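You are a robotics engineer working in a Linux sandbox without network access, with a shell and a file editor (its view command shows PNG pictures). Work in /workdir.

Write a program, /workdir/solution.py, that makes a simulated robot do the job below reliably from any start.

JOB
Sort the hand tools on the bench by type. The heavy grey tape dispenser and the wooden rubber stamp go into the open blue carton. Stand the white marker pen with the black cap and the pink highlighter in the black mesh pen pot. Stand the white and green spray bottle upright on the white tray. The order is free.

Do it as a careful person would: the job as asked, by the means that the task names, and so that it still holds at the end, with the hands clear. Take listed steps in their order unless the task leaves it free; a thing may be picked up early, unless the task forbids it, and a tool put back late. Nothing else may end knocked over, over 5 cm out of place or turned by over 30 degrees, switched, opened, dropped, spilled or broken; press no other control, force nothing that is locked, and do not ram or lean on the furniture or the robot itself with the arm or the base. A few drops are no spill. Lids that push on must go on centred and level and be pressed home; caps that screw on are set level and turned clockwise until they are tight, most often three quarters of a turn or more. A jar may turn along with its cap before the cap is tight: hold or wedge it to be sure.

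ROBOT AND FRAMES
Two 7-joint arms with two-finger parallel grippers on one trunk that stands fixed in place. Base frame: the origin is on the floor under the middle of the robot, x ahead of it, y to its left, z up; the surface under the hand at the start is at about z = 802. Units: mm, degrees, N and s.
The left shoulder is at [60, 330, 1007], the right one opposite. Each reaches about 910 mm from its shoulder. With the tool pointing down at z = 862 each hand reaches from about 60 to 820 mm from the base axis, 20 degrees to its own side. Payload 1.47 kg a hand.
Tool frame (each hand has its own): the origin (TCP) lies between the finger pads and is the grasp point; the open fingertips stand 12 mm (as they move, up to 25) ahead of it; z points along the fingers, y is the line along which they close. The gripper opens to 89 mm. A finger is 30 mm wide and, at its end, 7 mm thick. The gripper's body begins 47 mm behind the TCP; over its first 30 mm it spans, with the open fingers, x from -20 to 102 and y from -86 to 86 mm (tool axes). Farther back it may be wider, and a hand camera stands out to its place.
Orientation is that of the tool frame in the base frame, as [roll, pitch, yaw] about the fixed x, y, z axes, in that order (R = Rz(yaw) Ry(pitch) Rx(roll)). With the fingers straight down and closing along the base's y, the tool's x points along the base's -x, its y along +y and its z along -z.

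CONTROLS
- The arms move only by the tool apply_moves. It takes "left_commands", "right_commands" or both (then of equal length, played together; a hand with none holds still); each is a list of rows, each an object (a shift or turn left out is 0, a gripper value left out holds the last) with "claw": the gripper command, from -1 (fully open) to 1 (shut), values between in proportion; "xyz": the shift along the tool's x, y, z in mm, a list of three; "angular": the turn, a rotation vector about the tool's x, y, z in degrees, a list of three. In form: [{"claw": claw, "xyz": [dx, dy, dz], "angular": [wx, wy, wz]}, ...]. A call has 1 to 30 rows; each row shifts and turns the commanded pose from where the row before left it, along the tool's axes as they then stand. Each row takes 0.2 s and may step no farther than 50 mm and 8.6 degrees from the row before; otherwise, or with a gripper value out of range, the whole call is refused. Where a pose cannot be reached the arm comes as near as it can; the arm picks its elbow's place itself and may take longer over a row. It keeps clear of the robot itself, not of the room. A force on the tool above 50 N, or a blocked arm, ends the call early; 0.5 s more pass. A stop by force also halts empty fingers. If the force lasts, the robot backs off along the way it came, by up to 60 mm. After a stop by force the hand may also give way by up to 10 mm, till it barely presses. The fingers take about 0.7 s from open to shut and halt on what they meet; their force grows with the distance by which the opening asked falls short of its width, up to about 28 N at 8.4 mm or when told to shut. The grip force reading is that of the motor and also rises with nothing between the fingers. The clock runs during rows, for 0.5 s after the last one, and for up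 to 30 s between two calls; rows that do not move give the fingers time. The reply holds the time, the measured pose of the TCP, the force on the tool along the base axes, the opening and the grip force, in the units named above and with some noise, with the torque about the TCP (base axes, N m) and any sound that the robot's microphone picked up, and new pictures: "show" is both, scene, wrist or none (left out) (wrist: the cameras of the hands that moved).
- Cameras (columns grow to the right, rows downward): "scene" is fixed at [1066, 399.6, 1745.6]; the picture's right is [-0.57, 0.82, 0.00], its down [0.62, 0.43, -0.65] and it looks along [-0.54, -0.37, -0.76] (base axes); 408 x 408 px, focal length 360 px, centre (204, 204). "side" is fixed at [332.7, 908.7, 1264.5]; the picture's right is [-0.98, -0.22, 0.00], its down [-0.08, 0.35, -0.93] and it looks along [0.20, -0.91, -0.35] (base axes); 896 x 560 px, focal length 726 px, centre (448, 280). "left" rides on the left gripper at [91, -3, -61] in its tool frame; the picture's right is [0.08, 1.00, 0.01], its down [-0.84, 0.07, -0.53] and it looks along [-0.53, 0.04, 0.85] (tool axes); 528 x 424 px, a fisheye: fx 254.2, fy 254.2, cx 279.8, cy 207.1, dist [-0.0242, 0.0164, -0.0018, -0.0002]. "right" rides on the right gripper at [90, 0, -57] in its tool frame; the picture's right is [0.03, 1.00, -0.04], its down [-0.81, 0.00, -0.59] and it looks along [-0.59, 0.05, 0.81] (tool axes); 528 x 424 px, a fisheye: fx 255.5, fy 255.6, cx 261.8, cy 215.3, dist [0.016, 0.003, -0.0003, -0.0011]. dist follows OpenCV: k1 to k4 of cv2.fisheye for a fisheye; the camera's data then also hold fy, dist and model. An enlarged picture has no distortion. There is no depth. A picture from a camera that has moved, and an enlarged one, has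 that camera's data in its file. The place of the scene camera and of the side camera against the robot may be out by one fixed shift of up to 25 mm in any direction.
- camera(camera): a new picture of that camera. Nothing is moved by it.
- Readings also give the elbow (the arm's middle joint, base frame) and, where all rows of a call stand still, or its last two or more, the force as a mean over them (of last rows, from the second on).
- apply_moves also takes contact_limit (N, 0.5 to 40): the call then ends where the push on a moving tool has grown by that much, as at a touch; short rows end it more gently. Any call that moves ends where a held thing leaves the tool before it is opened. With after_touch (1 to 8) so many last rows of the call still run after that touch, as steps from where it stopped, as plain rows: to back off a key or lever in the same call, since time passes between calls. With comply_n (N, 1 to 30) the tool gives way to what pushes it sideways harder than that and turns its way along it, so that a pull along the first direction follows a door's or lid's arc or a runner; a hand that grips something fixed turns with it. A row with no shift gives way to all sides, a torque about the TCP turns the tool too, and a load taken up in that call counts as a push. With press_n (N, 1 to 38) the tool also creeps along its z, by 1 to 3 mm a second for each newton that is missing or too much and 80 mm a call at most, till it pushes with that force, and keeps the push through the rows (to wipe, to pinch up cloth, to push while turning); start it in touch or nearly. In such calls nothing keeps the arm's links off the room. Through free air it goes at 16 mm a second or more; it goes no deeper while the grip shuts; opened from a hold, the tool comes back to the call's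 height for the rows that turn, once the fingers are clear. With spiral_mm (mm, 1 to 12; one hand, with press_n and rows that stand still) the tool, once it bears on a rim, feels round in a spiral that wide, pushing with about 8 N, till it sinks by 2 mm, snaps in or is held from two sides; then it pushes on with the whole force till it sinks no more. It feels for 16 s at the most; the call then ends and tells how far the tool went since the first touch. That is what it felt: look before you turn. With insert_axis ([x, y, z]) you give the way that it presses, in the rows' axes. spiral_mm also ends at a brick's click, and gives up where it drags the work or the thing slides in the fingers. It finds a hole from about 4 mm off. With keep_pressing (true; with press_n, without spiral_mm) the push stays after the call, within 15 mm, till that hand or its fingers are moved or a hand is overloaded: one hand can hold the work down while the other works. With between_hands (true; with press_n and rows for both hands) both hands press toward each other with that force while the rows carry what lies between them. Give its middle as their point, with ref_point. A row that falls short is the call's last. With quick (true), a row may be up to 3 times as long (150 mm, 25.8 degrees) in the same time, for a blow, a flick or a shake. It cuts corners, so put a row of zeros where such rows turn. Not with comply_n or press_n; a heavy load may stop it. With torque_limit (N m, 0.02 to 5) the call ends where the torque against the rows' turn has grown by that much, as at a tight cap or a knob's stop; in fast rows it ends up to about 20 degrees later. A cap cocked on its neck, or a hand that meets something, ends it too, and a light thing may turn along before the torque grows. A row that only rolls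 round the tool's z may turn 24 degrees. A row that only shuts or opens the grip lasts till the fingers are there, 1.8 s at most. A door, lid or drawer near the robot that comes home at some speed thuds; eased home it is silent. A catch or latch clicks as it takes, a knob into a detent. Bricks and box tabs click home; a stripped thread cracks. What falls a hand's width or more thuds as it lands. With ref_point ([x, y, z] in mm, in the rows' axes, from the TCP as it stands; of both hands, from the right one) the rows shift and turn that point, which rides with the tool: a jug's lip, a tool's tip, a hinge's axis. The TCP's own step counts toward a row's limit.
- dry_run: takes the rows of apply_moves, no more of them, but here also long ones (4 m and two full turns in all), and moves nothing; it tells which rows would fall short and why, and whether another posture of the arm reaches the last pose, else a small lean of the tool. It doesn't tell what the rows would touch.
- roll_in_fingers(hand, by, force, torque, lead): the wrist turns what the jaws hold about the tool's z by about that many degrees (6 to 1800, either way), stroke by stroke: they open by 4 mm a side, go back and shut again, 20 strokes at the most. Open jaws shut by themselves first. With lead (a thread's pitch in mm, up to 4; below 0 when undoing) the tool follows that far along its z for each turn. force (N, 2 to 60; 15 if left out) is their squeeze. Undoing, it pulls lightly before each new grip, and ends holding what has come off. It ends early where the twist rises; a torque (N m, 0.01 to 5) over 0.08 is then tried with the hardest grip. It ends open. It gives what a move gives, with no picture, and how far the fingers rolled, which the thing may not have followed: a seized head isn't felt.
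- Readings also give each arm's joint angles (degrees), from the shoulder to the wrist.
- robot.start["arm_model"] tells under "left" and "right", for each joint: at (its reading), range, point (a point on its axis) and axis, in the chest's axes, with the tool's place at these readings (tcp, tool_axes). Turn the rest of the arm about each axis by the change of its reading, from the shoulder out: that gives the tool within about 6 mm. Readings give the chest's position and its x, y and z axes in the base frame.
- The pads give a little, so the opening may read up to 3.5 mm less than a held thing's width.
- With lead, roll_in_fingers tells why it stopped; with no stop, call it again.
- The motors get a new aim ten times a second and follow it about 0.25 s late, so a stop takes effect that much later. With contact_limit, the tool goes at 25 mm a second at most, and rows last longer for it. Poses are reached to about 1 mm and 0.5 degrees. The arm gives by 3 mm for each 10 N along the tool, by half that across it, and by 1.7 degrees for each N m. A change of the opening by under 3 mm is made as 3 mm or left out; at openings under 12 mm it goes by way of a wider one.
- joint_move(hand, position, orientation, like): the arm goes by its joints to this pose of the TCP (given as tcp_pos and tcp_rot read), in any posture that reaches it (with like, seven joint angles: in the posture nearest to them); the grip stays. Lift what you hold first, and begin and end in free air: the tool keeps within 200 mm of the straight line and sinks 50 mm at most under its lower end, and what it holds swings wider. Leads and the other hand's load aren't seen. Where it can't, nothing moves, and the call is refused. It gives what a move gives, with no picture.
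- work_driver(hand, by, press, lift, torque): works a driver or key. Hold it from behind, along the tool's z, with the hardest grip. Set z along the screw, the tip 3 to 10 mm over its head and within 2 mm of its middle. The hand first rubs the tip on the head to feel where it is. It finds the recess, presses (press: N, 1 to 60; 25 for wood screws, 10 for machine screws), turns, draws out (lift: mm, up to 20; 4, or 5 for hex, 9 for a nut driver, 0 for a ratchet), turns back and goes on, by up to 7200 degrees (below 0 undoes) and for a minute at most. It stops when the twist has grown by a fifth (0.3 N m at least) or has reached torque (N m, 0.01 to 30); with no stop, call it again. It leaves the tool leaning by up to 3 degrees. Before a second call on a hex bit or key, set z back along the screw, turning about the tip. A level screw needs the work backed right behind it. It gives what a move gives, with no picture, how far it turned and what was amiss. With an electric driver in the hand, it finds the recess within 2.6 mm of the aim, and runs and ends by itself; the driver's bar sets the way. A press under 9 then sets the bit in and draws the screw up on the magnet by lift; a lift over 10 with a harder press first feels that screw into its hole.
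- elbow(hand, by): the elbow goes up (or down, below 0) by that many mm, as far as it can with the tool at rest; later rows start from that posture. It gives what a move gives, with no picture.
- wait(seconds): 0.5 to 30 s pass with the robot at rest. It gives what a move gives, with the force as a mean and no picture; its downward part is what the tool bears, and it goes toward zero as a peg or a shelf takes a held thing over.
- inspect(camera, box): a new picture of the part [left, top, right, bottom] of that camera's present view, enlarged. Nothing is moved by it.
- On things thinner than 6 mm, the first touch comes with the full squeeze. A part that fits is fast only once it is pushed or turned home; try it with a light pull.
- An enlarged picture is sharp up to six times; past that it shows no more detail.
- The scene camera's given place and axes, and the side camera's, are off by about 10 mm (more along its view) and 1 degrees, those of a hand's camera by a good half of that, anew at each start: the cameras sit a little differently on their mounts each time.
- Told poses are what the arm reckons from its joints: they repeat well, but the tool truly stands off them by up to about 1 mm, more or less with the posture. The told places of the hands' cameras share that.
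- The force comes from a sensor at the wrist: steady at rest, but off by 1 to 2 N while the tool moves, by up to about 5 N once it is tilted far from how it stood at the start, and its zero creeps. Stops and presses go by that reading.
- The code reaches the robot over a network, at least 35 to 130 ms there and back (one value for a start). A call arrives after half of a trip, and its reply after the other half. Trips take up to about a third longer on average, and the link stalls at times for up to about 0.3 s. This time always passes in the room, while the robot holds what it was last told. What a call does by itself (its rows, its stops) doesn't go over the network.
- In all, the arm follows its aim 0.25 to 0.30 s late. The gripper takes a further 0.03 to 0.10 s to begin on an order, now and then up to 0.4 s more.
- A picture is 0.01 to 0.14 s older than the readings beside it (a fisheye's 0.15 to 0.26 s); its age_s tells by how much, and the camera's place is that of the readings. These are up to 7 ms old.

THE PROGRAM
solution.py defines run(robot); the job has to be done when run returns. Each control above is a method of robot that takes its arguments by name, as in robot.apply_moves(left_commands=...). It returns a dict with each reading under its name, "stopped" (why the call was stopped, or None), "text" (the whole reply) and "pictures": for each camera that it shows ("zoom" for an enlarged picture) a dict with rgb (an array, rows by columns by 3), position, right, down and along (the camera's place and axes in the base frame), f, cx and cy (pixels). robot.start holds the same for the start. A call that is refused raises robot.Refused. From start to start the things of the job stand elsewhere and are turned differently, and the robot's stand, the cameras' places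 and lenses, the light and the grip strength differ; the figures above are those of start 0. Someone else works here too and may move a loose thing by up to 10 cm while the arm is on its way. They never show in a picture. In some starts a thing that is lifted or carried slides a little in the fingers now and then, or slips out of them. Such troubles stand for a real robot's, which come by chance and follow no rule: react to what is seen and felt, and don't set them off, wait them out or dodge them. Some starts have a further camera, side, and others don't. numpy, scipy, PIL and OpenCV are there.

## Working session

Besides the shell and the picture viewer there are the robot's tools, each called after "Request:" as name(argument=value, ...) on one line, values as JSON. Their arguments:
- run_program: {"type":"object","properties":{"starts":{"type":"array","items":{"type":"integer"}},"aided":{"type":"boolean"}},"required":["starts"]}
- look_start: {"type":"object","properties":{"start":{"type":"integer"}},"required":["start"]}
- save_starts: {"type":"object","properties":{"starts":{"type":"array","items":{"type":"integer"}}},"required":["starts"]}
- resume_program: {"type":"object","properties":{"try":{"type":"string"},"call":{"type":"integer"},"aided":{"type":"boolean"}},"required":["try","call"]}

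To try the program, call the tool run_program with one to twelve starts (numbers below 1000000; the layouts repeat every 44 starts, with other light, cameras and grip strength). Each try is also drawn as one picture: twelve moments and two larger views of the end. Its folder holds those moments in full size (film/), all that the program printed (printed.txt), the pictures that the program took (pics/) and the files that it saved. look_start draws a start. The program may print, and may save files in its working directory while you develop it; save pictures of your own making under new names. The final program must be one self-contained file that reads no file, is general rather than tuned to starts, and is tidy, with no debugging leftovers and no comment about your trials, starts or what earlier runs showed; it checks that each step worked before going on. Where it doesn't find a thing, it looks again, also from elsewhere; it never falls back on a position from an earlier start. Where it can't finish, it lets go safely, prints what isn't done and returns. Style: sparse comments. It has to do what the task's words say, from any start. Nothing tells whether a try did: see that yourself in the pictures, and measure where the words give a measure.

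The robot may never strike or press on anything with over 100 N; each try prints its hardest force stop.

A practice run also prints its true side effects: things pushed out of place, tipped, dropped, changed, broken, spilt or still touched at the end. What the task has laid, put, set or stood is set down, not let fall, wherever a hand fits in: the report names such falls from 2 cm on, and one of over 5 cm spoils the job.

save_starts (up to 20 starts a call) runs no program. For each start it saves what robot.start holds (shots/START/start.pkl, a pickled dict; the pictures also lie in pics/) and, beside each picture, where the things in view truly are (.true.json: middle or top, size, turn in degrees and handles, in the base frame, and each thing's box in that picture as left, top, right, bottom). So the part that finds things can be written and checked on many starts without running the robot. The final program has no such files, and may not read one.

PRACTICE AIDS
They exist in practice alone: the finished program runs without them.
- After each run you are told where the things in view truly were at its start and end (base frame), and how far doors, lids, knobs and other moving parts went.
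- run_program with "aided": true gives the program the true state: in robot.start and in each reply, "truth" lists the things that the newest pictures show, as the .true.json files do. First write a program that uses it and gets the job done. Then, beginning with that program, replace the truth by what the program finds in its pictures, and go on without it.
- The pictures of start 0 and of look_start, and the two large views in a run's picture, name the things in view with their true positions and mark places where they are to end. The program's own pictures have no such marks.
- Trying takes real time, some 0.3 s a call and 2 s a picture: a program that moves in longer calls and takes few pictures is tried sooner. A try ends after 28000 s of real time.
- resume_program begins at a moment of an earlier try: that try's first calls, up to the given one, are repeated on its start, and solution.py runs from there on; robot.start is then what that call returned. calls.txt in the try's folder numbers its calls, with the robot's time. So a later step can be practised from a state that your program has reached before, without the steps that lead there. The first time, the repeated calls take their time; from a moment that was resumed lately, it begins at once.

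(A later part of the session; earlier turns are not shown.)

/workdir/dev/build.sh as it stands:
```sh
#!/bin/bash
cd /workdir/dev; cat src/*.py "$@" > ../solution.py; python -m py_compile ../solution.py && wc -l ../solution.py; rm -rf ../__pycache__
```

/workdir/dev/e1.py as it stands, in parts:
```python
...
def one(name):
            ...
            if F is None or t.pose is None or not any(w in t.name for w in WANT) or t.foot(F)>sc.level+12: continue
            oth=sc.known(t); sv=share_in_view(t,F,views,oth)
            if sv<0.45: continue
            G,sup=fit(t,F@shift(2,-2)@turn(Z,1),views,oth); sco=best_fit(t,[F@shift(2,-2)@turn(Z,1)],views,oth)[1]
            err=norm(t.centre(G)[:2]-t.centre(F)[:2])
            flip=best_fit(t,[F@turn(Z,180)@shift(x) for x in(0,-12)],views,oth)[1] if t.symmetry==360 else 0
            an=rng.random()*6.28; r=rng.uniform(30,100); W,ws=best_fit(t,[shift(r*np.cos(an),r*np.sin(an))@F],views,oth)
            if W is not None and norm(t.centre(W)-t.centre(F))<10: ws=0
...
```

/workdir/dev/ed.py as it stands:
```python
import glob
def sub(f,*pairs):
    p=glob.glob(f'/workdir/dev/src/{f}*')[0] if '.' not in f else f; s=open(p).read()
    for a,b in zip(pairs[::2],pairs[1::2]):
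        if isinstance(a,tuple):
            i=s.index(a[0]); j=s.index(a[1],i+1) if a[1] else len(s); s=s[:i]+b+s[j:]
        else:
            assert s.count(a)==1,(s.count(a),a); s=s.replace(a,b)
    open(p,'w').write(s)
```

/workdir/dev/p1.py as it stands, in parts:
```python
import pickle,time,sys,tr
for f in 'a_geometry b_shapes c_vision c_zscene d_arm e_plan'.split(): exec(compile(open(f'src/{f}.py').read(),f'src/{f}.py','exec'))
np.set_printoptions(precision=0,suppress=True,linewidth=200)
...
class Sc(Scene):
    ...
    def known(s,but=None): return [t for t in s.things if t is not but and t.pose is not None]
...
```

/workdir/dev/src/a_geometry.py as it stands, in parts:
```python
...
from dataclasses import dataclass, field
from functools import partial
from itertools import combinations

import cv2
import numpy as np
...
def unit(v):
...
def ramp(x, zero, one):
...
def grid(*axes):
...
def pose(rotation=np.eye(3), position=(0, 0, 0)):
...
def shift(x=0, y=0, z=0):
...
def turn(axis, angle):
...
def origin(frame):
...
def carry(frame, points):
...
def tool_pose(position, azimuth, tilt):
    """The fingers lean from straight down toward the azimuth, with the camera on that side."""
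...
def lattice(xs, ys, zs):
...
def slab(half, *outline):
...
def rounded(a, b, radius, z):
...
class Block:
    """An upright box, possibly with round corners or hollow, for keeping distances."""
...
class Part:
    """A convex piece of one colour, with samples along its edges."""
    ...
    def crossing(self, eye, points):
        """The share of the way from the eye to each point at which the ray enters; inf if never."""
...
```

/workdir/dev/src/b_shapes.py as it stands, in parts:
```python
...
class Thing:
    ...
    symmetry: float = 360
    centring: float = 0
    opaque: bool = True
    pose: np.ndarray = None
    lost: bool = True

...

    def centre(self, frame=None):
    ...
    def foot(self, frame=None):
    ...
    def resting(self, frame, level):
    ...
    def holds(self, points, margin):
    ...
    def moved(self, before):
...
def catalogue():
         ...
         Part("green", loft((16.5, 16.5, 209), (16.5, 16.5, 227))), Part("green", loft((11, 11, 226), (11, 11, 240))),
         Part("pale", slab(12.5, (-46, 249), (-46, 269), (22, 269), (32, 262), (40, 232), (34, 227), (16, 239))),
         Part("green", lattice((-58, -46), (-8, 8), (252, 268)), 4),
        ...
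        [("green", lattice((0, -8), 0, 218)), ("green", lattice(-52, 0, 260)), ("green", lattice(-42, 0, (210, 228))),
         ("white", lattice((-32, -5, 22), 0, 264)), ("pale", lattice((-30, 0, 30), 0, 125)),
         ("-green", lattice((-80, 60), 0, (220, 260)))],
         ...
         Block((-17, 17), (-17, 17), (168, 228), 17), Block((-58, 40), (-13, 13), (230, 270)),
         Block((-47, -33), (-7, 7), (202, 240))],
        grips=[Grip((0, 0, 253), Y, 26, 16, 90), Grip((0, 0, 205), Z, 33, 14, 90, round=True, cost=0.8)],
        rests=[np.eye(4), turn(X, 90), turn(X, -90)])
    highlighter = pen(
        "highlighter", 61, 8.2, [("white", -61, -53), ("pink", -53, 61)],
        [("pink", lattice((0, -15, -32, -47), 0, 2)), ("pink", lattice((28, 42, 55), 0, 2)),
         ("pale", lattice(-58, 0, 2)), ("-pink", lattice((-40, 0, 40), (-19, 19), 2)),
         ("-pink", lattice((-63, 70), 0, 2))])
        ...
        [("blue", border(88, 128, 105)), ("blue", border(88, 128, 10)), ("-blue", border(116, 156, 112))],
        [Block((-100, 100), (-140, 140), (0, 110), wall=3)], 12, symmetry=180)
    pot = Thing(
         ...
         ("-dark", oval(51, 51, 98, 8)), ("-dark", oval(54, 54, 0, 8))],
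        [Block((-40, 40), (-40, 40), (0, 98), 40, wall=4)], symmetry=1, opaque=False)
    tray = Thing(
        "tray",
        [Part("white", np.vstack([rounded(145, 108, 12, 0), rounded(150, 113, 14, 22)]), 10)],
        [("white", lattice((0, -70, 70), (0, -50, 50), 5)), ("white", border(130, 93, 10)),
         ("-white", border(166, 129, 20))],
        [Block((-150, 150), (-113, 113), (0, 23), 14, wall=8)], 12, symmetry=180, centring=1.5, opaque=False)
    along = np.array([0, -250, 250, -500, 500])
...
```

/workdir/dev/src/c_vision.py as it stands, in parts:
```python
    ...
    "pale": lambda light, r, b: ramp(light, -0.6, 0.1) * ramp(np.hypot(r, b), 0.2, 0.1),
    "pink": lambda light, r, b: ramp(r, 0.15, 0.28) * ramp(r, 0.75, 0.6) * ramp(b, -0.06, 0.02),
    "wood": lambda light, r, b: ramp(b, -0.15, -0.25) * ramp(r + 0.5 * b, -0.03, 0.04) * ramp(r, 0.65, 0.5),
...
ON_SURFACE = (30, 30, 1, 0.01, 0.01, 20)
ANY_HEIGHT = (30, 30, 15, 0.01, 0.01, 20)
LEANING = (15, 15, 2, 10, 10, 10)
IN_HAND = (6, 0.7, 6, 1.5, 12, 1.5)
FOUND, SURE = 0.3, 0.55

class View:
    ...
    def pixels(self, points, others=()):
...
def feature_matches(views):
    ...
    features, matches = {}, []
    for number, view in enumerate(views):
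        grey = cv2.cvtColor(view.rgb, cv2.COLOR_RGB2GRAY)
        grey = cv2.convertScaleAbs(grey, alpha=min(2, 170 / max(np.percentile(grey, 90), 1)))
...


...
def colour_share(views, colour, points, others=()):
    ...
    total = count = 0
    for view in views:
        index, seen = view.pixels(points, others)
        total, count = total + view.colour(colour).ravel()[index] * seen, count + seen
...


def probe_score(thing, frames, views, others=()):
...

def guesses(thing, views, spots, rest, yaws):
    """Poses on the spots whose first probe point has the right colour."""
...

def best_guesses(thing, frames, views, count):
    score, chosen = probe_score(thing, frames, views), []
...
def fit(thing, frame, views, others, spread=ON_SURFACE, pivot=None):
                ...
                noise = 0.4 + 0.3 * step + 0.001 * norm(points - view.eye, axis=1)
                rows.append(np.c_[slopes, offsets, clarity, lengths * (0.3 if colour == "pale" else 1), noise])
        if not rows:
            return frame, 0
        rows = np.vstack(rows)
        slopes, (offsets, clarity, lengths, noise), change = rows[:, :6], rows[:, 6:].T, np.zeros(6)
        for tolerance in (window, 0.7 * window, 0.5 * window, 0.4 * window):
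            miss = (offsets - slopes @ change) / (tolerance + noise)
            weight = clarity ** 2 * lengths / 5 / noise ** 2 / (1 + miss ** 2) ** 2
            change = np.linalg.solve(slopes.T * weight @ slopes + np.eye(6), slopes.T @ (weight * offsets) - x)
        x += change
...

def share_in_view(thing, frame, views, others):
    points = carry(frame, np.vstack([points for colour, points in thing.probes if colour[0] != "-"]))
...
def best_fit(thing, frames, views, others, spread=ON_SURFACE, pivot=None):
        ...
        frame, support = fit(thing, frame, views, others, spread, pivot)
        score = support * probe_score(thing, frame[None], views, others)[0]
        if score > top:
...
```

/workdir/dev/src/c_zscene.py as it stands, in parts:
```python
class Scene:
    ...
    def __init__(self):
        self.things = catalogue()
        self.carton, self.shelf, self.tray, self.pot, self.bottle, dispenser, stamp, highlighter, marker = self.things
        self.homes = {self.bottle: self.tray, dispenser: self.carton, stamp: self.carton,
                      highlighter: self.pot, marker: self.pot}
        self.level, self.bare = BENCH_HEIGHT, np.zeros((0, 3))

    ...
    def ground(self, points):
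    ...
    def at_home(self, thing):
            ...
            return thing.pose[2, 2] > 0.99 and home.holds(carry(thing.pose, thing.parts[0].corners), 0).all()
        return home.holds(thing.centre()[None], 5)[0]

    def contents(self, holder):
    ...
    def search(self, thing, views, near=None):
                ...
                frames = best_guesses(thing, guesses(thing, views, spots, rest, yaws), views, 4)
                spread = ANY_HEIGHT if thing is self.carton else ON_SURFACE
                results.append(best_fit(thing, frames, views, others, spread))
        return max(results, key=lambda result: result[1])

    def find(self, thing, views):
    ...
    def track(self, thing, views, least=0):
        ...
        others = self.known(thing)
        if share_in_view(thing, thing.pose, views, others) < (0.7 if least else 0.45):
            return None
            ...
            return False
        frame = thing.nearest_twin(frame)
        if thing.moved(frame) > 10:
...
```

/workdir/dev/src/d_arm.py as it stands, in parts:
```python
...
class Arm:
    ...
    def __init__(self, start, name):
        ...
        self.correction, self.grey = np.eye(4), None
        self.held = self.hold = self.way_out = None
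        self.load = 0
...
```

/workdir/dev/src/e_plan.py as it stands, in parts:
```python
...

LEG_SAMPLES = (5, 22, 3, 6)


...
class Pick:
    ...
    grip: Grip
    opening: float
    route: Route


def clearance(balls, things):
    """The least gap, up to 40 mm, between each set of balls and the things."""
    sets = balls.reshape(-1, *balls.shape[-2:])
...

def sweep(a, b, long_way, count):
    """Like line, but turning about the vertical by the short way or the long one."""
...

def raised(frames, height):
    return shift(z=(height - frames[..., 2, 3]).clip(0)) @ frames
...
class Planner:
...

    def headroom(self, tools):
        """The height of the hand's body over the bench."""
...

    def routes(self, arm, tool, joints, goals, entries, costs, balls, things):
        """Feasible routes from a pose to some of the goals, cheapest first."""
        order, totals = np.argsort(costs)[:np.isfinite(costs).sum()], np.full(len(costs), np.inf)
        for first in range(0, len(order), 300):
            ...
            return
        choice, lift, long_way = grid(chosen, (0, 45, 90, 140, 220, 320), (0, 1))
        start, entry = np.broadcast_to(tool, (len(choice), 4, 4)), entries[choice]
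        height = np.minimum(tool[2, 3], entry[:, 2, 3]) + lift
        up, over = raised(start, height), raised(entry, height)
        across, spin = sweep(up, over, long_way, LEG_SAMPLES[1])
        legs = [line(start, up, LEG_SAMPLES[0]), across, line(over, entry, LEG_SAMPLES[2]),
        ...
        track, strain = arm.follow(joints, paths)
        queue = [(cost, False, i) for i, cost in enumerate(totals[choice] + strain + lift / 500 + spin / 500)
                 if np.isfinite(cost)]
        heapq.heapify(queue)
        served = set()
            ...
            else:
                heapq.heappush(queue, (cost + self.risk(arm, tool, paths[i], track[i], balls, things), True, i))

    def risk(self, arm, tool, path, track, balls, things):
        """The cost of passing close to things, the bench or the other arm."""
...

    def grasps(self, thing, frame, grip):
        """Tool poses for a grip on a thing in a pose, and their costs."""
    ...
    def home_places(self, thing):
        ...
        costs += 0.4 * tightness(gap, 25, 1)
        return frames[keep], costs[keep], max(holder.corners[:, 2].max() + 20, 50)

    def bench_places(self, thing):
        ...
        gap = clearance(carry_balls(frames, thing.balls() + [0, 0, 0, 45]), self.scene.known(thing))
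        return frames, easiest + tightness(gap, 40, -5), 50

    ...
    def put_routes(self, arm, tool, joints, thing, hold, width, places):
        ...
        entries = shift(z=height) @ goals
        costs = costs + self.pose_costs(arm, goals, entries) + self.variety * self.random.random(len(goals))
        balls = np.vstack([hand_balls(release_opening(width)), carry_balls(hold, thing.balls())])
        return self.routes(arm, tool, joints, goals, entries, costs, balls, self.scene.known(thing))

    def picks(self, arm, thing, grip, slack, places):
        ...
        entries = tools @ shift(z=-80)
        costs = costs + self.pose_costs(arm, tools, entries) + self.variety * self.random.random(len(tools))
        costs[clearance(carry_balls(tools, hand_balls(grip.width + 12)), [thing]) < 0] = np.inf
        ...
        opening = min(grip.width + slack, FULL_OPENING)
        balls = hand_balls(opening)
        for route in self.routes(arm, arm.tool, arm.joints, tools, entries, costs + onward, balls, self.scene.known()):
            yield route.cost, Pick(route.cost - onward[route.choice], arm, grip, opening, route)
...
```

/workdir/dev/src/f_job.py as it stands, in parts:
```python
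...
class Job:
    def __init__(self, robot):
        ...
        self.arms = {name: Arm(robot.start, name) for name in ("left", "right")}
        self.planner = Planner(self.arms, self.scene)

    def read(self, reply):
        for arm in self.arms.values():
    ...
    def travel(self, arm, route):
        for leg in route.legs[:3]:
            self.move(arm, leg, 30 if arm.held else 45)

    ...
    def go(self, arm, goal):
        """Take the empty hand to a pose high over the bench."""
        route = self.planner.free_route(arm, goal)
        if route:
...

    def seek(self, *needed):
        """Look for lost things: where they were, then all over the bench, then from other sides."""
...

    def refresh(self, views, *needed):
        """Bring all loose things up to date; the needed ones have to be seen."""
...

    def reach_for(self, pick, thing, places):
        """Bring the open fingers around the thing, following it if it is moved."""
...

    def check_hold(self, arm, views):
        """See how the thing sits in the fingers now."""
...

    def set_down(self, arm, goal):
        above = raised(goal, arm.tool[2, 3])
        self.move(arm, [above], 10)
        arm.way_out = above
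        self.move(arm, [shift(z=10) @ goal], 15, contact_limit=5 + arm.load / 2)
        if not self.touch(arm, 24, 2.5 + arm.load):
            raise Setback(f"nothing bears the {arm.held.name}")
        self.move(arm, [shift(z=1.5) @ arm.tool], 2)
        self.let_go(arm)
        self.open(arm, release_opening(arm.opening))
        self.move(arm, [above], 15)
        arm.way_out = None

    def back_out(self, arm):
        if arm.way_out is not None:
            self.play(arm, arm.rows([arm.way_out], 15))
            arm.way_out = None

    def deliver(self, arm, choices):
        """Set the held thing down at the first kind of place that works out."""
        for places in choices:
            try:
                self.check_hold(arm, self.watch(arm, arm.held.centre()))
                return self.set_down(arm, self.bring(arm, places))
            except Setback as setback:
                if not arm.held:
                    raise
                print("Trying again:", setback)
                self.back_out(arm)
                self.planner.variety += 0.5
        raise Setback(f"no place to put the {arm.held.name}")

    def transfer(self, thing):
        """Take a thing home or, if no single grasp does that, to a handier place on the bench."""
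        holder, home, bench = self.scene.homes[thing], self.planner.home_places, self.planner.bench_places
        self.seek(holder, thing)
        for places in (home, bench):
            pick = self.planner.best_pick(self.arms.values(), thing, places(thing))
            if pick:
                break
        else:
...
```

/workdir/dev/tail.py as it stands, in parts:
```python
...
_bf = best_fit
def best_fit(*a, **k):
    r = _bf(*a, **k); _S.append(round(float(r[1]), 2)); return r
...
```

```bash
cd /workdir/dev; cp -r src src_v1; python - <<'E'
from ed import sub
sub('b_shapes',
'''    opaque: bool = True
''','''    opaque: bool = True
    keys: int = 1
''',
'Part("pale", slab(12.5, (-46, 249)','Part("bright", slab(12.5, (-46, 249)',
'("white", lattice((-32, -5, 22), 0, 264))','("bright", lattice((-32, -5, 22), 0, 264))',
'''cost=0.8)],
        rests=[np.eye(4), turn(X, 90), turn(X, -90)])''','''cost=0.8)],
        rests=[np.eye(4), *turn(X, 90) @ turn(Z, [0, 180, 90, 270, 45, 135, 225, 315])], keys=2)''',
'[("white", -61, -53), ("pink", -53, 61)]','[("bright", -61, -53), ("pink", -53, 17), ("bright", 17, 19), ("pink", 19, 61)]',
'("pale", lattice(-58, 0, 2))','("bright", lattice(-57, 0, 2))',
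'[Part("white", np.vstack([rounded(145, 108, 12, 0), rounded(150, 113, 14, 22)]), 10)],',
'''[Part("white", np.vstack([rounded(149, 111.5, 14, 16), rounded(149, 111.5, 14, 18)]), 10),
         Part(None, lattice((-110, 110), (-70, 70), (0, 16)), 600)],''',
'(-113, 113), (0, 23), 14, wall=8','(-113, 113), (0, 19), 14, wall=8',
)
sub('c_vision',
('LEANING =','IN_HAND'),'''LEANING = (20, 20, 6, 10, 10, 15)
''',
('def guesses','def best_guesses'),'''def agreement(thing, frame, views, others):
    """Like probe_score, but without the probes that the thing itself covers; also the share in view."""
    colours = np.array([str(part.colour) for part in thing.parts])
    factors, shown = [], []
    for name, points in thing.probes:
        colour, wanted = name.lstrip("-"), name[0] != "-"
        total = count = 0
        for view in views:
            index, seen = view.pixels(carry(frame, points), others)
            if thing.opaque:
                eye = carry(inv(frame), view.eye[None])[0]
                entries = np.array([part.crossing(eye, points) for part in thing.parts])
                seen &= (np.isfinite(entries).any(0) & (colours[entries.argmin(0)] == colour)) == wanted
            share = view.colour(colour).ravel()[index]
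            total, count = total + (share if wanted else 1 - share) * seen, count + seen
        factors.append(0.05 + 0.95 * np.where(count, total / np.maximum(count, 1), 0.55).mean())
        shown += [(count > 0).mean()] * wanted
    return np.prod(factors) ** (1 / len(factors)), np.mean(shown)


def guesses(thing, views, spots, rest, yaws):
    """Poses on the spots at which the first point of a key probe has the right colour."""
    rest, frames = thing.resting(rest, 0), []
    for colour, points in thing.probes[:thing.keys]:
        key = carry(rest, points[:1])[0]
        share, _ = colour_share(views, colour, spots + key[2] * Z)
        hits = spots[share > max(0.15, 0.35 * share.max(initial=0))]
        frames.append(pose(position=hits)[:, None] @ turn(Z, yaws) @ shift(-key[0], -key[1]) @ rest)
    return np.concatenate(frames).reshape(-1, 4, 4)


''',
'''        for view in views:
            for colour, points, normals, lengths in visible_outline''','''        for number, view in enumerate(views):
            for colour, points, normals, lengths in visible_outline''',
'''                rows.append(np.c_[slopes, offsets, clarity, lengths * (0.3 if colour == "pale" else 1), noise])
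''','''                lengths = lengths * (0.3 if colour == "pale" else 1)
                rows.append(np.c_[slopes, offsets, clarity, lengths, noise, np.full(len(noise), number)])
''',
'(offsets, clarity, lengths, noise), change','(offsets, clarity, lengths, noise, source), change',
'''            weight = clarity ** 2 * lengths / 5 / noise ** 2 / (1 + miss ** 2) ** 2
''','''            weight = clarity ** 2 * lengths / 5 / (1 + miss ** 2) ** 2
            weight /= noise ** 2 * (1 + np.bincount(source.astype(int), weight)[source.astype(int)] / MOST_PER_VIEW)
''',
'FOUND, SURE = 0.3, 0.55','''STILL_THERE, FOUND, SURE = 0.22, 0.33, 0.55
MOST_PER_VIEW = 5''',
('def share_in_view','def best_fit'),'',
'support * probe_score(thing, frame[None], views, others)[0]','support * agreement(thing, frame, views, others)[0]',
)
sub('c_zscene',
'''                spread = ANY_HEIGHT if thing is self.carton else ON_SURFACE
                results.append(best_fit(thing, frames, views, others, spread))
        return max(results, key=lambda result: result[1])
''','''                spread = ANY_HEIGHT if thing is self.carton else ON_SURFACE if rest[2, 2] == 1 else LEANING
                results.append(best_fit(thing, frames, views, others, spread))
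        frame, score = max(results, key=lambda result: result[1])
        if thing in self.homes and 0 < score < SURE:
            propped = best_fit(thing, shift(z=[0, 10]) @ frame, views, others, LEANING)
            return propped if propped[1] > score + 0.15 else (frame, score)
        return frame, score
''',
('        if share_in_view','        frame = thing.nearest_twin'),'''        if agreement(thing, thing.pose, views, others)[1] < (0.7 if least else 0.4):
            return None
        spread = np.multiply(ON_SURFACE if thing.pose[2, 2] > 0.9999 else LEANING, (0.15, 0.15, 1, 1, 1, 0.25))
        frame, score = best_fit(thing, [thing.pose], views, others, spread)
        if score < SURE:
            elsewhere = self.search(thing, views, thing.centre())
            frame, score = elsewhere if elsewhere[1] > max(score + 0.15, FOUND) else (frame, score)
        thing.lost = score < STILL_THERE
        if thing.lost:
            return False
''')
sub('e1.py','share_in_view(t,F,views,oth)','agreement(t,F,views,oth)[1]; SP=np.multiply(ON_SURFACE,(.15,.15,1,1,1,.25))','sv<0.45','sv<0.4',
'turn(Z,1),views,oth); sco','turn(Z,1),views,oth,SP); sco','turn(Z,1)],views,oth)','turn(Z,1)],views,oth,SP)','@F],views,oth)','@F],views,oth,SP)')
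E
time OMP_NUM_THREADS=1 python e1.py 010 '' 0.6
```

```text
tray            n=86 sup [0.53 0.71 0.88] score [0.41 0.57 0.75] err [3.88 6.29 8.92] flip [0. 0. 0.] wrong [0.15 0.37 0.53]
    low ['3:54 0.48/0.37', '3:24 0.54/0.42', '3:36 0.57/0.46', '25:46 0.67/0.49', '25:42 0.72/0.50'] err ['25:64 9', '25:110 9', '25:18 7'] conf ['14:96 0.00/0.36/0.50', '3:36 0.00/0.30/0.46']
pen pot         n=100 sup [0.57 0.64 0.77] score [0.39 0.47 0.61] err [1.24 1.85 2.82] flip [0. 0. 0.] wrong [0.05 0.12 0.43]
    low ['25:76 0.54/0.38', '7:58 0.59/0.39', '7:78 0.60/0.40', '7:104 0.58/0.40', '3:24 0.58/0.41'] err ['14:84 5', '7:112 3', '14:88 3'] conf ['25:16 0.00/0.43/0.50', '7:78 0.00/0.05/0.40']
spray bottle    n=39 sup [0.68 0.73 0.79] score [0.43 0.48 0.67] err [2.06 2.8  3.41] flip [0.17 0.35 0.48] wrong [0.03 0.09 0.39]
    low ['3:24 0.71/0.41', '25:26 0.73/0.45', '25:22 0.75/0.46', '25:30 0.77/0.47', '25:14 0.76/0.48'] err ['25:16 4', '25:12 3', '0:22 3'] conf ['25:22 0.48/0.13/0.46', '25:30 0.47/0.01/0.47']
rubber stamp    n=81 sup [0.36 0.45 0.54] score [0.26 0.37 0.47] err [1.38 2.71 3.91] flip [0. 0. 0.] wrong [0.   0.04 0.18]
    low ['3:70 0.23/0.18', '2:120 0.39/0.28', '2:68 0.42/0.32', '2:60 0.47/0.34', '25:104 0.40/0.35'] err ['25:110 4', '25:76 4', '25:94 4'] conf ['3:70 0.00/0.00/0.18', '14:126 0.00/0.12/0.36']
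highlighter     n=73 sup [0.43 0.62 0.76] score [0.27 0.33 0.66] err [1.38 2.19 3.46] flip [0.47 0.61 0.73] wrong [0.   0.14 0.25]
    low ['2:92 0.53/0.22', '2:84 0.59/0.29', '25:76 0.43/0.30', '25:64 0.42/0.30', '2:102 0.63/0.31'] err ['7:58 4', '7:78 3', '7:82 3'] conf ['2:24 0.48/0.00/0.40', '2:102 0.33/0.00/0.31']
marker pen      n=68 sup [0.52 0.57 0.83] score [0.29 0.4  0.69] err [1.23 3.01 3.92] flip [0.17 0.23 0.3 ] wrong [0.03 0.14 0.26]
    low ['25:70 0.52/0.27', '14:100 0.54/0.30', '3:40 0.53/0.33', '25:66 0.57/0.36', '25:60 0.54/0.38'] err ['25:88 5', '14:100 4', '14:78 3'] conf ['25:60 0.25/0.00/0.38', '14:100 0.17/0.12/0.30']
carton          n=91 sup [0.68 0.81 0.92] score [0.48 0.66 0.86] err [1.37 2.58 4.06] flip [0. 0. 0.] wrong [0.2  0.35 0.78]
    low ['7:112 0.65/0.47', '25:56 0.72/0.49', '7:100 0.68/0.50', '7:38 0.77/0.52', '7:36 0.74/0.53'] err ['25:56 8', '25:32 4', '2:46 3'] conf ['25:16 0.00/0.78/0.71', '25:12 0.00/0.64/0.66']
tape dispenser  n=85 sup [0.48 0.64 0.75] score [0.25 0.53 0.65] err [1.21 2.44 3.35] flip [0.36 0.46 0.69] wrong [0.01 0.08 0.29]
    low ['7:100 0.35/0.24', '25:30 0.52/0.25', '25:22 0.51/0.28', '25:26 0.54/0.32', '3:36 0.51/0.42'] err ['7:36 4', '7:100 3', '0:62 3'] conf ['25:26 0.54/0.04/0.32', '7:100 0.42/0.00/0.24']
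real	0m47.028s
user	1m27.010s
sys	0m0.286s
```

```bash
cd /workdir/dev; cat > z3.py <<'E'
from vw import *
np.set_printoptions(precision=2)
name=sys.argv[1]
for a in sys.argv[2:]:
    s,i=a.split(':'); i=int(i); R=Run(s); sc=R.scene(i); t=[t for t in sc.things if name.rstrip('+') in t.name][0]; vs=[R.view(i),R.view(i+1)]
    F=R.truth(i+1,t); F=t.pose if F is None or name[-1]=='+' else F
    F,sup=fit(t,F,vs,sc.known(t),np.multiply(ON_SURFACE if F[2,2]>.9999 else LEANING,(.15,.15,1,1,1,.25))); print(a,sup,agreement(t,F,vs,sc.known(t)))
    for c,P in t.probes:
        for v in vs:
            idx,seen=v.pixels(carry(F,P),sc.known(t))
            if seen.any() and c[0]!='-': print('  ',c,v.hand,v.tones.reshape(-1,3)[idx][seen][:3].round(2).tolist().__repr__()[:0],v.tones.reshape(-1,3)[idx][seen].mean(0),v.colour(c).ravel()[idx][seen])
E
python z3.py high 2:92 2:84 25:76 2:24; python z3.py disp 25:30
```

```text
2:92 0.5270054551175342 (np.float64(0.4288098610721478), np.float64(1.0))
   pink right  [0.33 0.13 0.01] [0.16 0.19 0.   0.  ]
   pink left  [-0.36  0.28  0.09] [0.96]
   pink right  [0.44 0.21 0.04] [0.53 0.22 0.52]
   pink left  [0.09 0.39 0.14] [1. 1. 1.]
   bright right  [-0.54 -0.02 -0.01] [0.]
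   bright left  [-0.39 -0.01 -0.  ] [0.01]
2:84 0.6071036005959601 (np.float64(0.482791351570321), np.float64(1.0))
   pink right  [0.16 0.14 0.02] [0.09 0.34 0.23 0.  ]
   pink left  [-0.33  0.26  0.1 ] [0.86]
   pink right  [0.29 0.19 0.04] [0.41 0.05 0.46]
   pink left  [0.08 0.41 0.15] [1. 1.]
   bright right  [-0.61  0.02  0.01] [0.]
   bright left  [-0.32  0.   -0.01] [0.13]
25:76 0.45761075494070264 (np.float64(0.6833709803741147), np.float64(1.0))
   pink left  [0.33 0.29 0.09] [1.   1.   1.   0.85]
   pink right  [ 0.49  0.04 -0.02] [0. 0. 0. 0.]
   pink left  [0.29 0.29 0.1 ] [1.   1.   0.77]
   pink right  [ 0.71  0.04 -0.01] [0. 0. 0.]
   bright left  [0.47 0.11 0.03] [0.81]
   bright right  [-0.    0.03 -0.01] [0.61]
2:24 0.5932289159356258 (np.float64(0.6614471110719853), np.float64(0.5833333333333334))
   pink left  [0.46 0.21 0.05] [1.   0.98 0.69 0.  ]
   bright left  [-0.16  0.03 -0.02] [0.37]
25:30 0.5708137837527771 (np.float64(0.5090154212588998), np.float64(1.0))
   tape right  [ 0.32  0.1  -0.3 ] [1. 1. 1.]
   tape right  [-0.06  0.04 -0.11] [0.04 0.   0.  ]
   dark right  [-0.68  0.01 -0.03] [0.81 0.53]
```

```bash
cd /workdir/dev; python - <<'E'
from ed import sub
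sub('b_shapes',
'("bright", -61, -53)','("pale", -61, -53)','("bright", lattice(-57, 0, 2))','("pale", lattice(-57, 0, 2))',
'''    centring: float = 0
''','''    centring: float = 0
    entry: float = 32
''',
'Block((-47, -33), (-7, 7), (202, 240))','Block((-47, -38), (-7, 7), (202, 240))',
'wall=3)], 12, symmetry=180)','wall=3)], 12, symmetry=180, entry=128)',
'symmetry=1, opaque=False','symmetry=1, entry=122, opaque=False')
sub('c_vision','ramp(r, 0.15, 0.28) * ramp(r, 0.75, 0.6) * ramp(b, -0.06, 0.02)','ramp(r, 0.1, 0.22) * ramp(r, 0.75, 0.6) * ramp(b, -0.05, 0.01)')
sub('c_zscene',
'''        return home.holds(thing.centre()[None], 5)[0]
''','''        return home.holds(thing.centre()[None], 5)[0] and (home is self.carton or abs(thing.pose[2, 0]) > 0.7)
''')
sub('d_arm','self.held = self.hold = self.way_out = None','self.held = self.hold = None')
sub('e_plan',
'''LEG_SAMPLES = (5, 22, 3, 6)
''','''LEG_SAMPLES = (6, 22, 3, 6)
LIFTS_AND_BENDS = np.array([(lift, 0) for lift in (0, 20, 50, 100, 150, 220, 320)]
                           + [(5, bend) for bend in (-240, -160, -80, 80, 160, 240)])
''',
'''    opening: float
    route: Route
''','''    opening: float
    route: Route
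    thing: Thing
    places: Callable
    hoist: np.ndarray
''',
('def sweep','def raised'),'''def sweep(a, b, long_way, bend, count):
    """Like line, but bent aside, and turning about the vertical by the short way or the long one."""
    change = b[:, :3, :3] @ a[:, :3, :3].swapaxes(1, 2)
    spin = np.degrees(np.arctan2(change[:, 1, 0] - change[:, 0, 1], change[:, 0, 0] + change[:, 1, 1]))
    spin -= 360 * np.sign(spin) * long_way
    share = np.arange(1, count + 1) / count
    frames = line(a, pose((turn(Z, -spin) @ b)[:, :3, :3], origin(b)), count)
    turned = turn(Z, spin[:, None] * share) @ frames
    aside = np.outer(bend, np.sin(np.pi * share))[..., None] * unit(np.cross(origin(b) - origin(a), Z))[:, None]
    return pose(turned[..., :3, :3], origin(frames) + aside), abs(spin)


''',
'''costs, balls, things):
        """Feasible routes from a pose to some of the goals, cheapest first."""
''','''costs, balls, held=None):
        """Feasible routes from a pose to some of the goals, cheapest first."""
        things = self.scene.known(held)
''',
'''        choice, lift, long_way = grid(chosen, (0, 45, 90, 140, 220, 320), (0, 1))
''','''        choice, variant, long_way = grid(chosen, range(len(LIFTS_AND_BENDS)), (0, 1))
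        lift, bend = LIFTS_AND_BENDS[variant].T
''',
'long_way, LEG_SAMPLES[1])','long_way, bend, LEG_SAMPLES[1])',
('        queue = [(cost','        heapq.heapify'),'''        effort = (lift * (8 if held is self.scene.bottle else 1) + spin + 2 * abs(bend)) / 500
        queue = [(cost, False, i) for i, cost in enumerate(totals[choice] + strain + effort) if np.isfinite(cost)]
''',
'track[i], balls, things), True','track[i], balls, held), True',
('    def risk','    def grasps'),'''    def risk(self, arm, tool, path, track, balls, held):
        """The cost of passing close to things or the bench; loads go low and stay over the bench."""
        things, flight = self.scene.known(held), slice(LEG_SAMPLES[0], sum(LEG_SAMPLES[:2]) + 1)
        hand = carry_balls(np.concatenate([[tool], path[:-LEG_SAMPLES[3]]]), balls)
        gap = clearance(hand, things)
        height = (hand[flight, :, 2] - hand[flight, :, 3]).min() - self.scene.level - 10
        margin = min(1, norm(hand[flight, :, :3] - hand[flight.start, :, :3], axis=2).max() / 150)
        free = min(gap[flight].min(), height)
        if gap.min() < min(1, gap[0] - 2) or free < 8 * margin:
            return np.inf
        cost = self.arm_risk(arm, path, track, balls, things)
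        if held:
            free = max(free, min(clearance(hand[flight] + [0, 0, 15, 0], things).min(), height + 15))
            cost += 6 * (~self.scene.on_bench(origin(path), 50)).mean()
        return cost + tightness(free, 2 + 30 * margin, 8 * margin)

    def arm_risk(self, arm, path, track, balls, things):
        """The cost of coming close to the other arm, and of the links' coming close to anything."""
        links = arm.link_balls(track)
        other = self.arms[arm.other].balls()
        own = np.concatenate([links, carry_balls(path, balls[::4])], 1)[::2].reshape(-1, 4)
        between = (cdist(own[:, :3], other[:, :3]) - own[:, 3:] - other[:, 3]).min()
        return (tightness(between, 60, 10) + tightness(clearance(links, things).min(), 30, 3)
                + tightness((links[:, :8, 2] - links[:, :8, 3]).min() - self.scene.level, 40, 15))

    def free_route(self, arm, goals, costs=0):
        """A route for the empty hand to one of the poses, or None."""
        costs, balls = costs + np.zeros(len(goals)), hand_balls(arm.opening)
        return next(self.routes(arm, arm.tool, arm.joints, goals, goals, costs, balls), None)

    def vantage(self, arm, target):
        """A route to where the hand's camera looks steeply down on a point, or None."""
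        azimuth, tilt, distance = grid(range(-90, 91, 30), range(10, 80, 15), (300, 400))
        goals = tool_pose(target, azimuth, tilt) @ shift(z=-distance)
        return self.free_route(arm, goals, tilt / 40 + arm.awkwardness(goals) + self.whim(goals))

    def way_out(self, arm):
        """The end of the clearest short way out from among the things."""
        ways = unit(Z - np.outer((0, 0.3, 0.6, 1), Z + arm.tool[:3, 2]))
        ends = pose(position=80 * ways) @ arm.tool
        paths = line(np.broadcast_to(arm.tool, ends.shape), ends, 10)
        track, strain = arm.follow(arm.joints, paths)
        balls = np.concatenate([carry_balls(paths, hand_balls(arm.opening)), arm.link_balls(track)], 2)
        gap = clearance(balls, self.scene.known())
        return ends[(gap.min(1) + gap.mean(1) / 10 - strain.clip(None, 6)).argmax()]

    def hoists(self, arm, route, thing, width):
        """Ways to lift a thing as motions in the base frame, each with its cost and last joint angles."""
        if thing is not self.scene.bottle or thing.pose[2, 2] > 0.9:
            return [(0, shift(z=[25]), route.joints)]
        # A fallen bottle is raised with its base on the bench, as the pads can't bear its weight sideways.
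        axis, share, things = thing.pose[:3, 2], np.linspace(0, 1, 16), self.scene.known(thing)
        raising = turn(unit(np.cross(axis, Z)), share * np.degrees(np.arccos(axis[2]))) @ thing.pose
        balls = np.vstack([hand_balls(width), carry_balls(inv(route.goal) @ thing.pose, thing.balls())])
        ways = []
        for spin, drag in zip(*grid(range(-135, 136, 45), (25, 110, 200))):
            bases = origin(thing.pose) + np.outer(share * drag, axis)
            frames = pose((turn(Z, spin * share ** 2) @ raising)[:, :3, :3], bases)
            frames = thing.resting(frames, thing.foot() + share * (self.scene.ground(bases) + 3 - thing.foot()))
            motions = np.concatenate([frames, shift(z=[22]) @ frames[-1]]) @ inv(thing.pose)
            path = motions @ route.goal
            (track,), (strain,) = arm.follow(route.joints, path[None])
            if np.isfinite(strain) and self.scene.on_bench(bases[-1:], 20)[0]:
                gap = clearance(carry_balls(path, balls), things)
                cost = strain + abs(spin) / 200 + self.arm_risk(arm, path, track, balls, things)
                ways.append((cost + tightness(gap.min(), 20, min(1, gap[0] - 4)), motions[1:], track[-1]))
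        return sorted((way for way in ways if np.isfinite(way[0])), key=lambda way: way[0])[:3]

''',
'''    def headroom(self''','''    def whim(self, options):
        """Small random costs, so that a step that failed is tried in another way."""
        return self.variety * self.random.random(len(options))

    def headroom(self''',
'max(holder.corners[:, 2].max() + 20, 50)','holder.entry',
'tightness(gap, 40, -5), 50','tightness(gap, 40, -5), 35',
'self.variety * self.random.random(len(goals))','self.whim(goals)',
'self.variety * self.random.random(len(tools))','self.whim(tools)',
'costs, balls, self.scene.known(thing))','costs, balls, thing)',
('        balls = hand_balls(opening)\n        for route',''),'''        for route in self.routes(arm, arm.tool, arm.joints, tools, entries, costs + onward, hand_balls(opening)):
            yield route.cost, route.cost - onward[route.choice], arm, grip, opening, route

    def best_pick(self, arms, thing, places):
        """The cheapest pick from which one of the places can be reached, or None."""
        best, least, targets = None, np.inf, places(thing)
        for slack in (28, 12):
            options = [self.picks(arm, thing, grip, slack, targets) for arm in arms for grip in thing.grips]
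            options = heapq.merge(*options, key=lambda option: option[0])
            for number, (bound, cost, arm, grip, opening, route) in enumerate(options):
                if bound > least - 0.15 * number:
                    break
                for strain, hoist, joints in self.hoists(arm, route, thing, grip.width):
                    tool, hold = hoist[-1] @ route.goal, inv(route.goal) @ thing.pose
                    put = next(self.put_routes(arm, tool, joints, thing, hold, grip.width, targets), None)
                    if put and cost + strain + put.cost < least:
                        least = cost + strain + put.cost
                        best = Pick(least, arm, grip, opening, route, thing, places, hoist)
            if best:
                break
        return best


''')
sub('f_job',
'''        self.planner = Planner(self.arms, self.scene)
''','''        self.planner = Planner(self.arms, self.scene)
        self.tries = dict.fromkeys(self.scene.things, 0)
''',
'30 if arm.held else 45)','(15 if arm.load > 3 else 25) if arm.held else 45)',
'free_route(arm, goal)','free_route(arm, goal[None])',
('    def seek','    def refresh'),'''    def outlooks(self, thing):
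        """Sets of views for finding a thing: of where it was, from above that place, and from all round."""
        if thing.pose is not None and thing is not self.scene.shelf:
            target = thing.centre()
            yield self.watch(self.arms["left"], target, 300)
            for arm in sorted(self.arms.values(), key=lambda each: norm(each.shoulder - target)):
                route = self.planner.vantage(arm, target)
                if route:
                    self.travel(arm, route)
                    views = self.watch(arm, target, 350)
                    self.rest(arm)
                    yield views
        yield self.tour(SECOND_SURVEY)
        yield self.tour(SURVEY)

    def seek(self, thing):
        for views in self.outlooks(thing):
            if thing.pose is not None and self.scene.track(thing, views) or self.scene.find(thing, views):
                return
        self.tries[thing] += 3
        print(f"The {thing.name} was not found.")

''',
('    def reach_for','    def check_hold'),'''    def reach_for(self, pick):
        """Bring the open fingers around the thing, following it if it is moved."""
        arm, thing = pick.arm, pick.thing
        for _ in range(5):
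            planned = thing.pose
            self.open(arm, pick.opening)
            self.travel(arm, pick.route)
            self.refresh(self.watch(arm, thing.centre()), thing)
            if thing.moved(planned) < 8:
                goal, seen = thing.pose @ inv(planned) @ pick.route.goal, thing.pose
                entry = goal @ inv(pick.route.goal) @ pick.route.entry
                self.move(arm, [entry])
                self.move(arm, [shift(z=6) @ goal], 15, contact_limit=6)
                if self.scene.track(thing, self.watch(arm, thing.centre())) is not False and thing.moved(seen) < 6:
                    return pick, goal
                self.move(arm, [entry], 15)
            pick = self.planner.best_pick([arm], thing, pick.places)
            if not pick:
                break
        raise Setback(f"the {thing.name} is not where the hand went for it")

    def grasp(self, pick, goal):
        arm, thing = pick.arm, pick.thing
        tips = carry(goal, lattice((-15, 15), 0, fingertip(pick.grip.width)))
        if tips[:, 2].min() > thing.foot() + 5:
            self.move(arm, [goal], 3, contact_limit=6)
        elif self.touch(arm, 14, 3):
            self.move(arm, [shift(z=3.5) @ arm.tool], 3)
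        self.play(arm, [{}, {}])
        unloaded = arm.force[2]
        self.open(arm, 0)
        if not -7 < arm.opening - pick.grip.width < 7:
            raise Setback(f"the fingers missed the {thing.name}")
        hold = inv(arm.tool) @ thing.pose
        arm.held, arm.hold = thing, shift(y=-carry(hold, np.array([pick.grip.point]))[0, 1]) @ hold
        self.move(arm, pick.hoist @ arm.tool, 8, contact_limit=20)
        self.play(arm, [{}, {}])
        arm.load = max(unloaded - arm.force[2], 0)

''',
('    def set_down',''),'''    def set_down(self, arm, goal):
        above = raised(goal, arm.tool[2, 3])
        self.move(arm, [above], 10)
        blocked = self.play(arm, arm.rows([shift(z=10) @ goal], 15), contact_limit=5 + arm.load / 2)
        if blocked and arm.tool[2, 3] > goal[2, 3] + 14 or not self.touch(arm, 35, 2.5 + arm.load):
            self.move(arm, [above], 15)
            raise Setback(f"the {arm.held.name} did not come to rest where it should")
        self.move(arm, [shift(z=1.5) @ arm.tool], 2)
        self.let_go(arm)
        self.draw_back(arm)

    def draw_back(self, arm):
        self.open(arm, release_opening(arm.opening))
        self.move(arm, [self.planner.way_out(arm)], 15, contact_limit=5)

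    def deliver(self, arm, choices):
        """Set the held thing down at the first kind of place that works out."""
        for places in choices:
            try:
                self.check_hold(arm, self.watch(arm, arm.held.centre()))
                return self.set_down(arm, self.bring(arm, places))
            except Setback as setback:
                if not arm.held:
                    raise
                print("Trying again:", setback)
                self.planner.variety += 0.5
        raise Setback(f"no place to put the {arm.held.name}")

    def choose(self, waiting):
        """The easiest pick that takes a thing home or, failing that, to a handier place on the bench."""
        scene = self.scene
        delays = {scene.bottle: 2, scene.stamp: 6 * (scene.dispenser in waiting)}
        for places in (self.planner.home_places, self.planner.bench_places):
            picks = []
            for thing in waiting:
                self.planner.variety = 0.3 * self.tries[thing]
                picks.append(self.planner.best_pick(self.arms.values(), thing, places))
            if any(picks):
                return min(filter(None, picks),
                           key=lambda pick: pick.cost + self.tries[pick.thing] + delays.get(pick.thing, 0))
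        for thing in waiting:
            self.tries[thing] += 1
        raise Setback("no way to take what is left")

    def transfer(self, pick):
        arm, thing = pick.arm, pick.thing
        self.planner.variety = 0.3 * self.tries[thing]
        self.tries[thing] += 1
        self.rest(self.arms[arm.other], (thing.centre() + self.scene.homes[thing].centre()) / 2)
        self.grasp(*self.reach_for(pick))
        self.deliver(arm, [pick.places] * 3 + [self.planner.bench_places] * 2)
        views = self.watch(arm, thing.centre())
        self.scene.track(thing, views)
        self.refresh(views)
        self.rest(arm)

    def recover(self):
        """Lower and free whatever is still held, and bring the hands clear."""
        for arm in sorted(self.arms.values(), key=lambda each: each.tool[2, 3]):
            with suppress(Setback, self.robot.Refused):
                if arm.held:
                    depth = arm.held.foot() - self.scene.level + 10
                    self.play(arm, arm.rows([shift(z=-depth) @ arm.tool], 3), contact_limit=4 + arm.load)
                    self.let_go(arm)
                if clearance(carry_balls(arm.tool, hand_balls(arm.opening)), self.scene.known()) < 25:
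                    self.draw_back(arm)
            with suppress(Setback, self.robot.Refused):
                self.rest(arm)

    def undone(self):
        return [thing for thing in self.scene.homes if thing.lost or not self.scene.at_home(thing)]

    def step(self):
        """Look things over and move one of them; False once nothing is left to try."""
        if self.arms["left"].grey is None:
            self.survey()
        else:
            self.refresh(self.watch(self.arms["left"]))
        for thing in self.scene.things:
            while thing.lost and self.tries[thing] < MOST_TRIES:
                self.seek(thing)
        waiting = [thing for thing in self.undone()
                   if self.tries[thing] < MOST_TRIES and not (thing.lost or self.scene.homes[thing].lost)]
        if waiting:
            self.transfer(self.choose(waiting))
        return bool(waiting)

    def work(self):
        for _ in range(MOST_TRIES * len(self.scene.homes)):
            try:
                if not self.step():
                    break
            except (Setback, self.robot.Refused) as setback:
                print("Setback:", setback)
                self.recover()


def run(robot):
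    job = Job(robot)
    job.work()
    for thing in job.undone():
        print(f"Not done: the {thing.name} was not seen in its place ({job.scene.homes[thing].name}).")
''')
sub('c_zscene',('        self.carton, self.shelf','        self.level, self.bare'),'''        self.carton, self.shelf, self.tray, self.pot, self.bottle, self.dispenser, self.stamp, *pens = self.things
        self.homes = {self.bottle: self.tray, self.dispenser: self.carton, self.stamp: self.carton,
                      **dict.fromkeys(pens, self.pot)}
''')
sub('a_geometry','from itertools import combinations\n','from itertools import combinations\nfrom typing import Callable\n','from functools import partial\n','')
E
grep -n partial src/*; cat p1.py; ./build.sh tail.py
```

```text
import pickle,time,sys,tr
for f in 'a_geometry b_shapes c_vision c_zscene d_arm e_plan'.split(): exec(compile(open(f'src/{f}.py').read(),f'src/{f}.py','exec'))
np.set_printoptions(precision=0,suppress=True,linewidth=200)
NM={'carton':'display carton','tray':'weighing tray'}
class Sc(Scene):
    def __init__(s,n):
        super().__init__(); s.carton,s.shelf,s.tray,s.pot,s.bottle,s.dispenser,s.stamp,s.hl,s.marker=s.things
        T=tr.truth(n); s.level=T['pen pot']['foot_top_z'][0]
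        for t in s.things:
            u=T.get(NM.get(t.name,t.name))
            if u: t.pose=t.resting(pose(position=u.get('centre',u.get('top')))@turn(Z,u['yaw']),s.level)
    def known(s,but=None): return [t for t in s.things if t is not but and t.pose is not None]
def setup(n):
    S=tr.start(n); arms={h:Arm(S,h) for h in('left','right')}
    for a in arms.values():
        q=np.array([[0,-50,0,122,0,60,0.]]); F=a.forward(q)[0]; a.tool=a.perch(); tr_,st=a.follow(q[0],line(F,a.tool[None],20)); a.joints=tr_[0,-1]
    sc=Sc(n); return arms,sc,Planner(arms,sc)
def tilt(F): return np.degrees(np.arccos(-F[2,2].clip(-1,1)))*np.sign(F[2,0]+1e-6)
if __name__=='__main__':
  for n in map(int,sys.argv[1:]):
    arms,sc,P=setup(n); out=f'{n:2d} '
    for t,h in((sc.bottle,sc.tray),(sc.dispenser,sc.carton),(sc.stamp,sc.carton),(sc.hl,sc.pot),(sc.marker,sc.pot)):
        t0=time.time(); pl=P.home_places(t); k=P.best_pick(arms.values(),t,pl)
        if not k: out+=f'| {t.name[:4]} NONE {time.time()-t0:.0f}s '; continue
        hold=inv(k.route.goal)@t.pose; r=next(P.put_routes(k.arm,k.route.goal,k.route.joints,t,hold,k.grip.width,pl)); t.pose=r.goal@hold
        out+=f'| {k.arm.name[0]}{[g is k.grip for g in t.grips].index(True)} c{k.cost:.1f} t{tilt(k.route.goal):.0f}/{tilt(r.goal):.0f} d{norm((origin(t.pose)-origin(h.pose))[:2]):.0f} {time.time()-t0:.0f}s '
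        if h is sc.pot: t.pose=t.resting(h.pose@turn(Z,n*47)@turn(Y,62),sc.level+3)
    print(out,flush=True)
1624 ../solution.py
```

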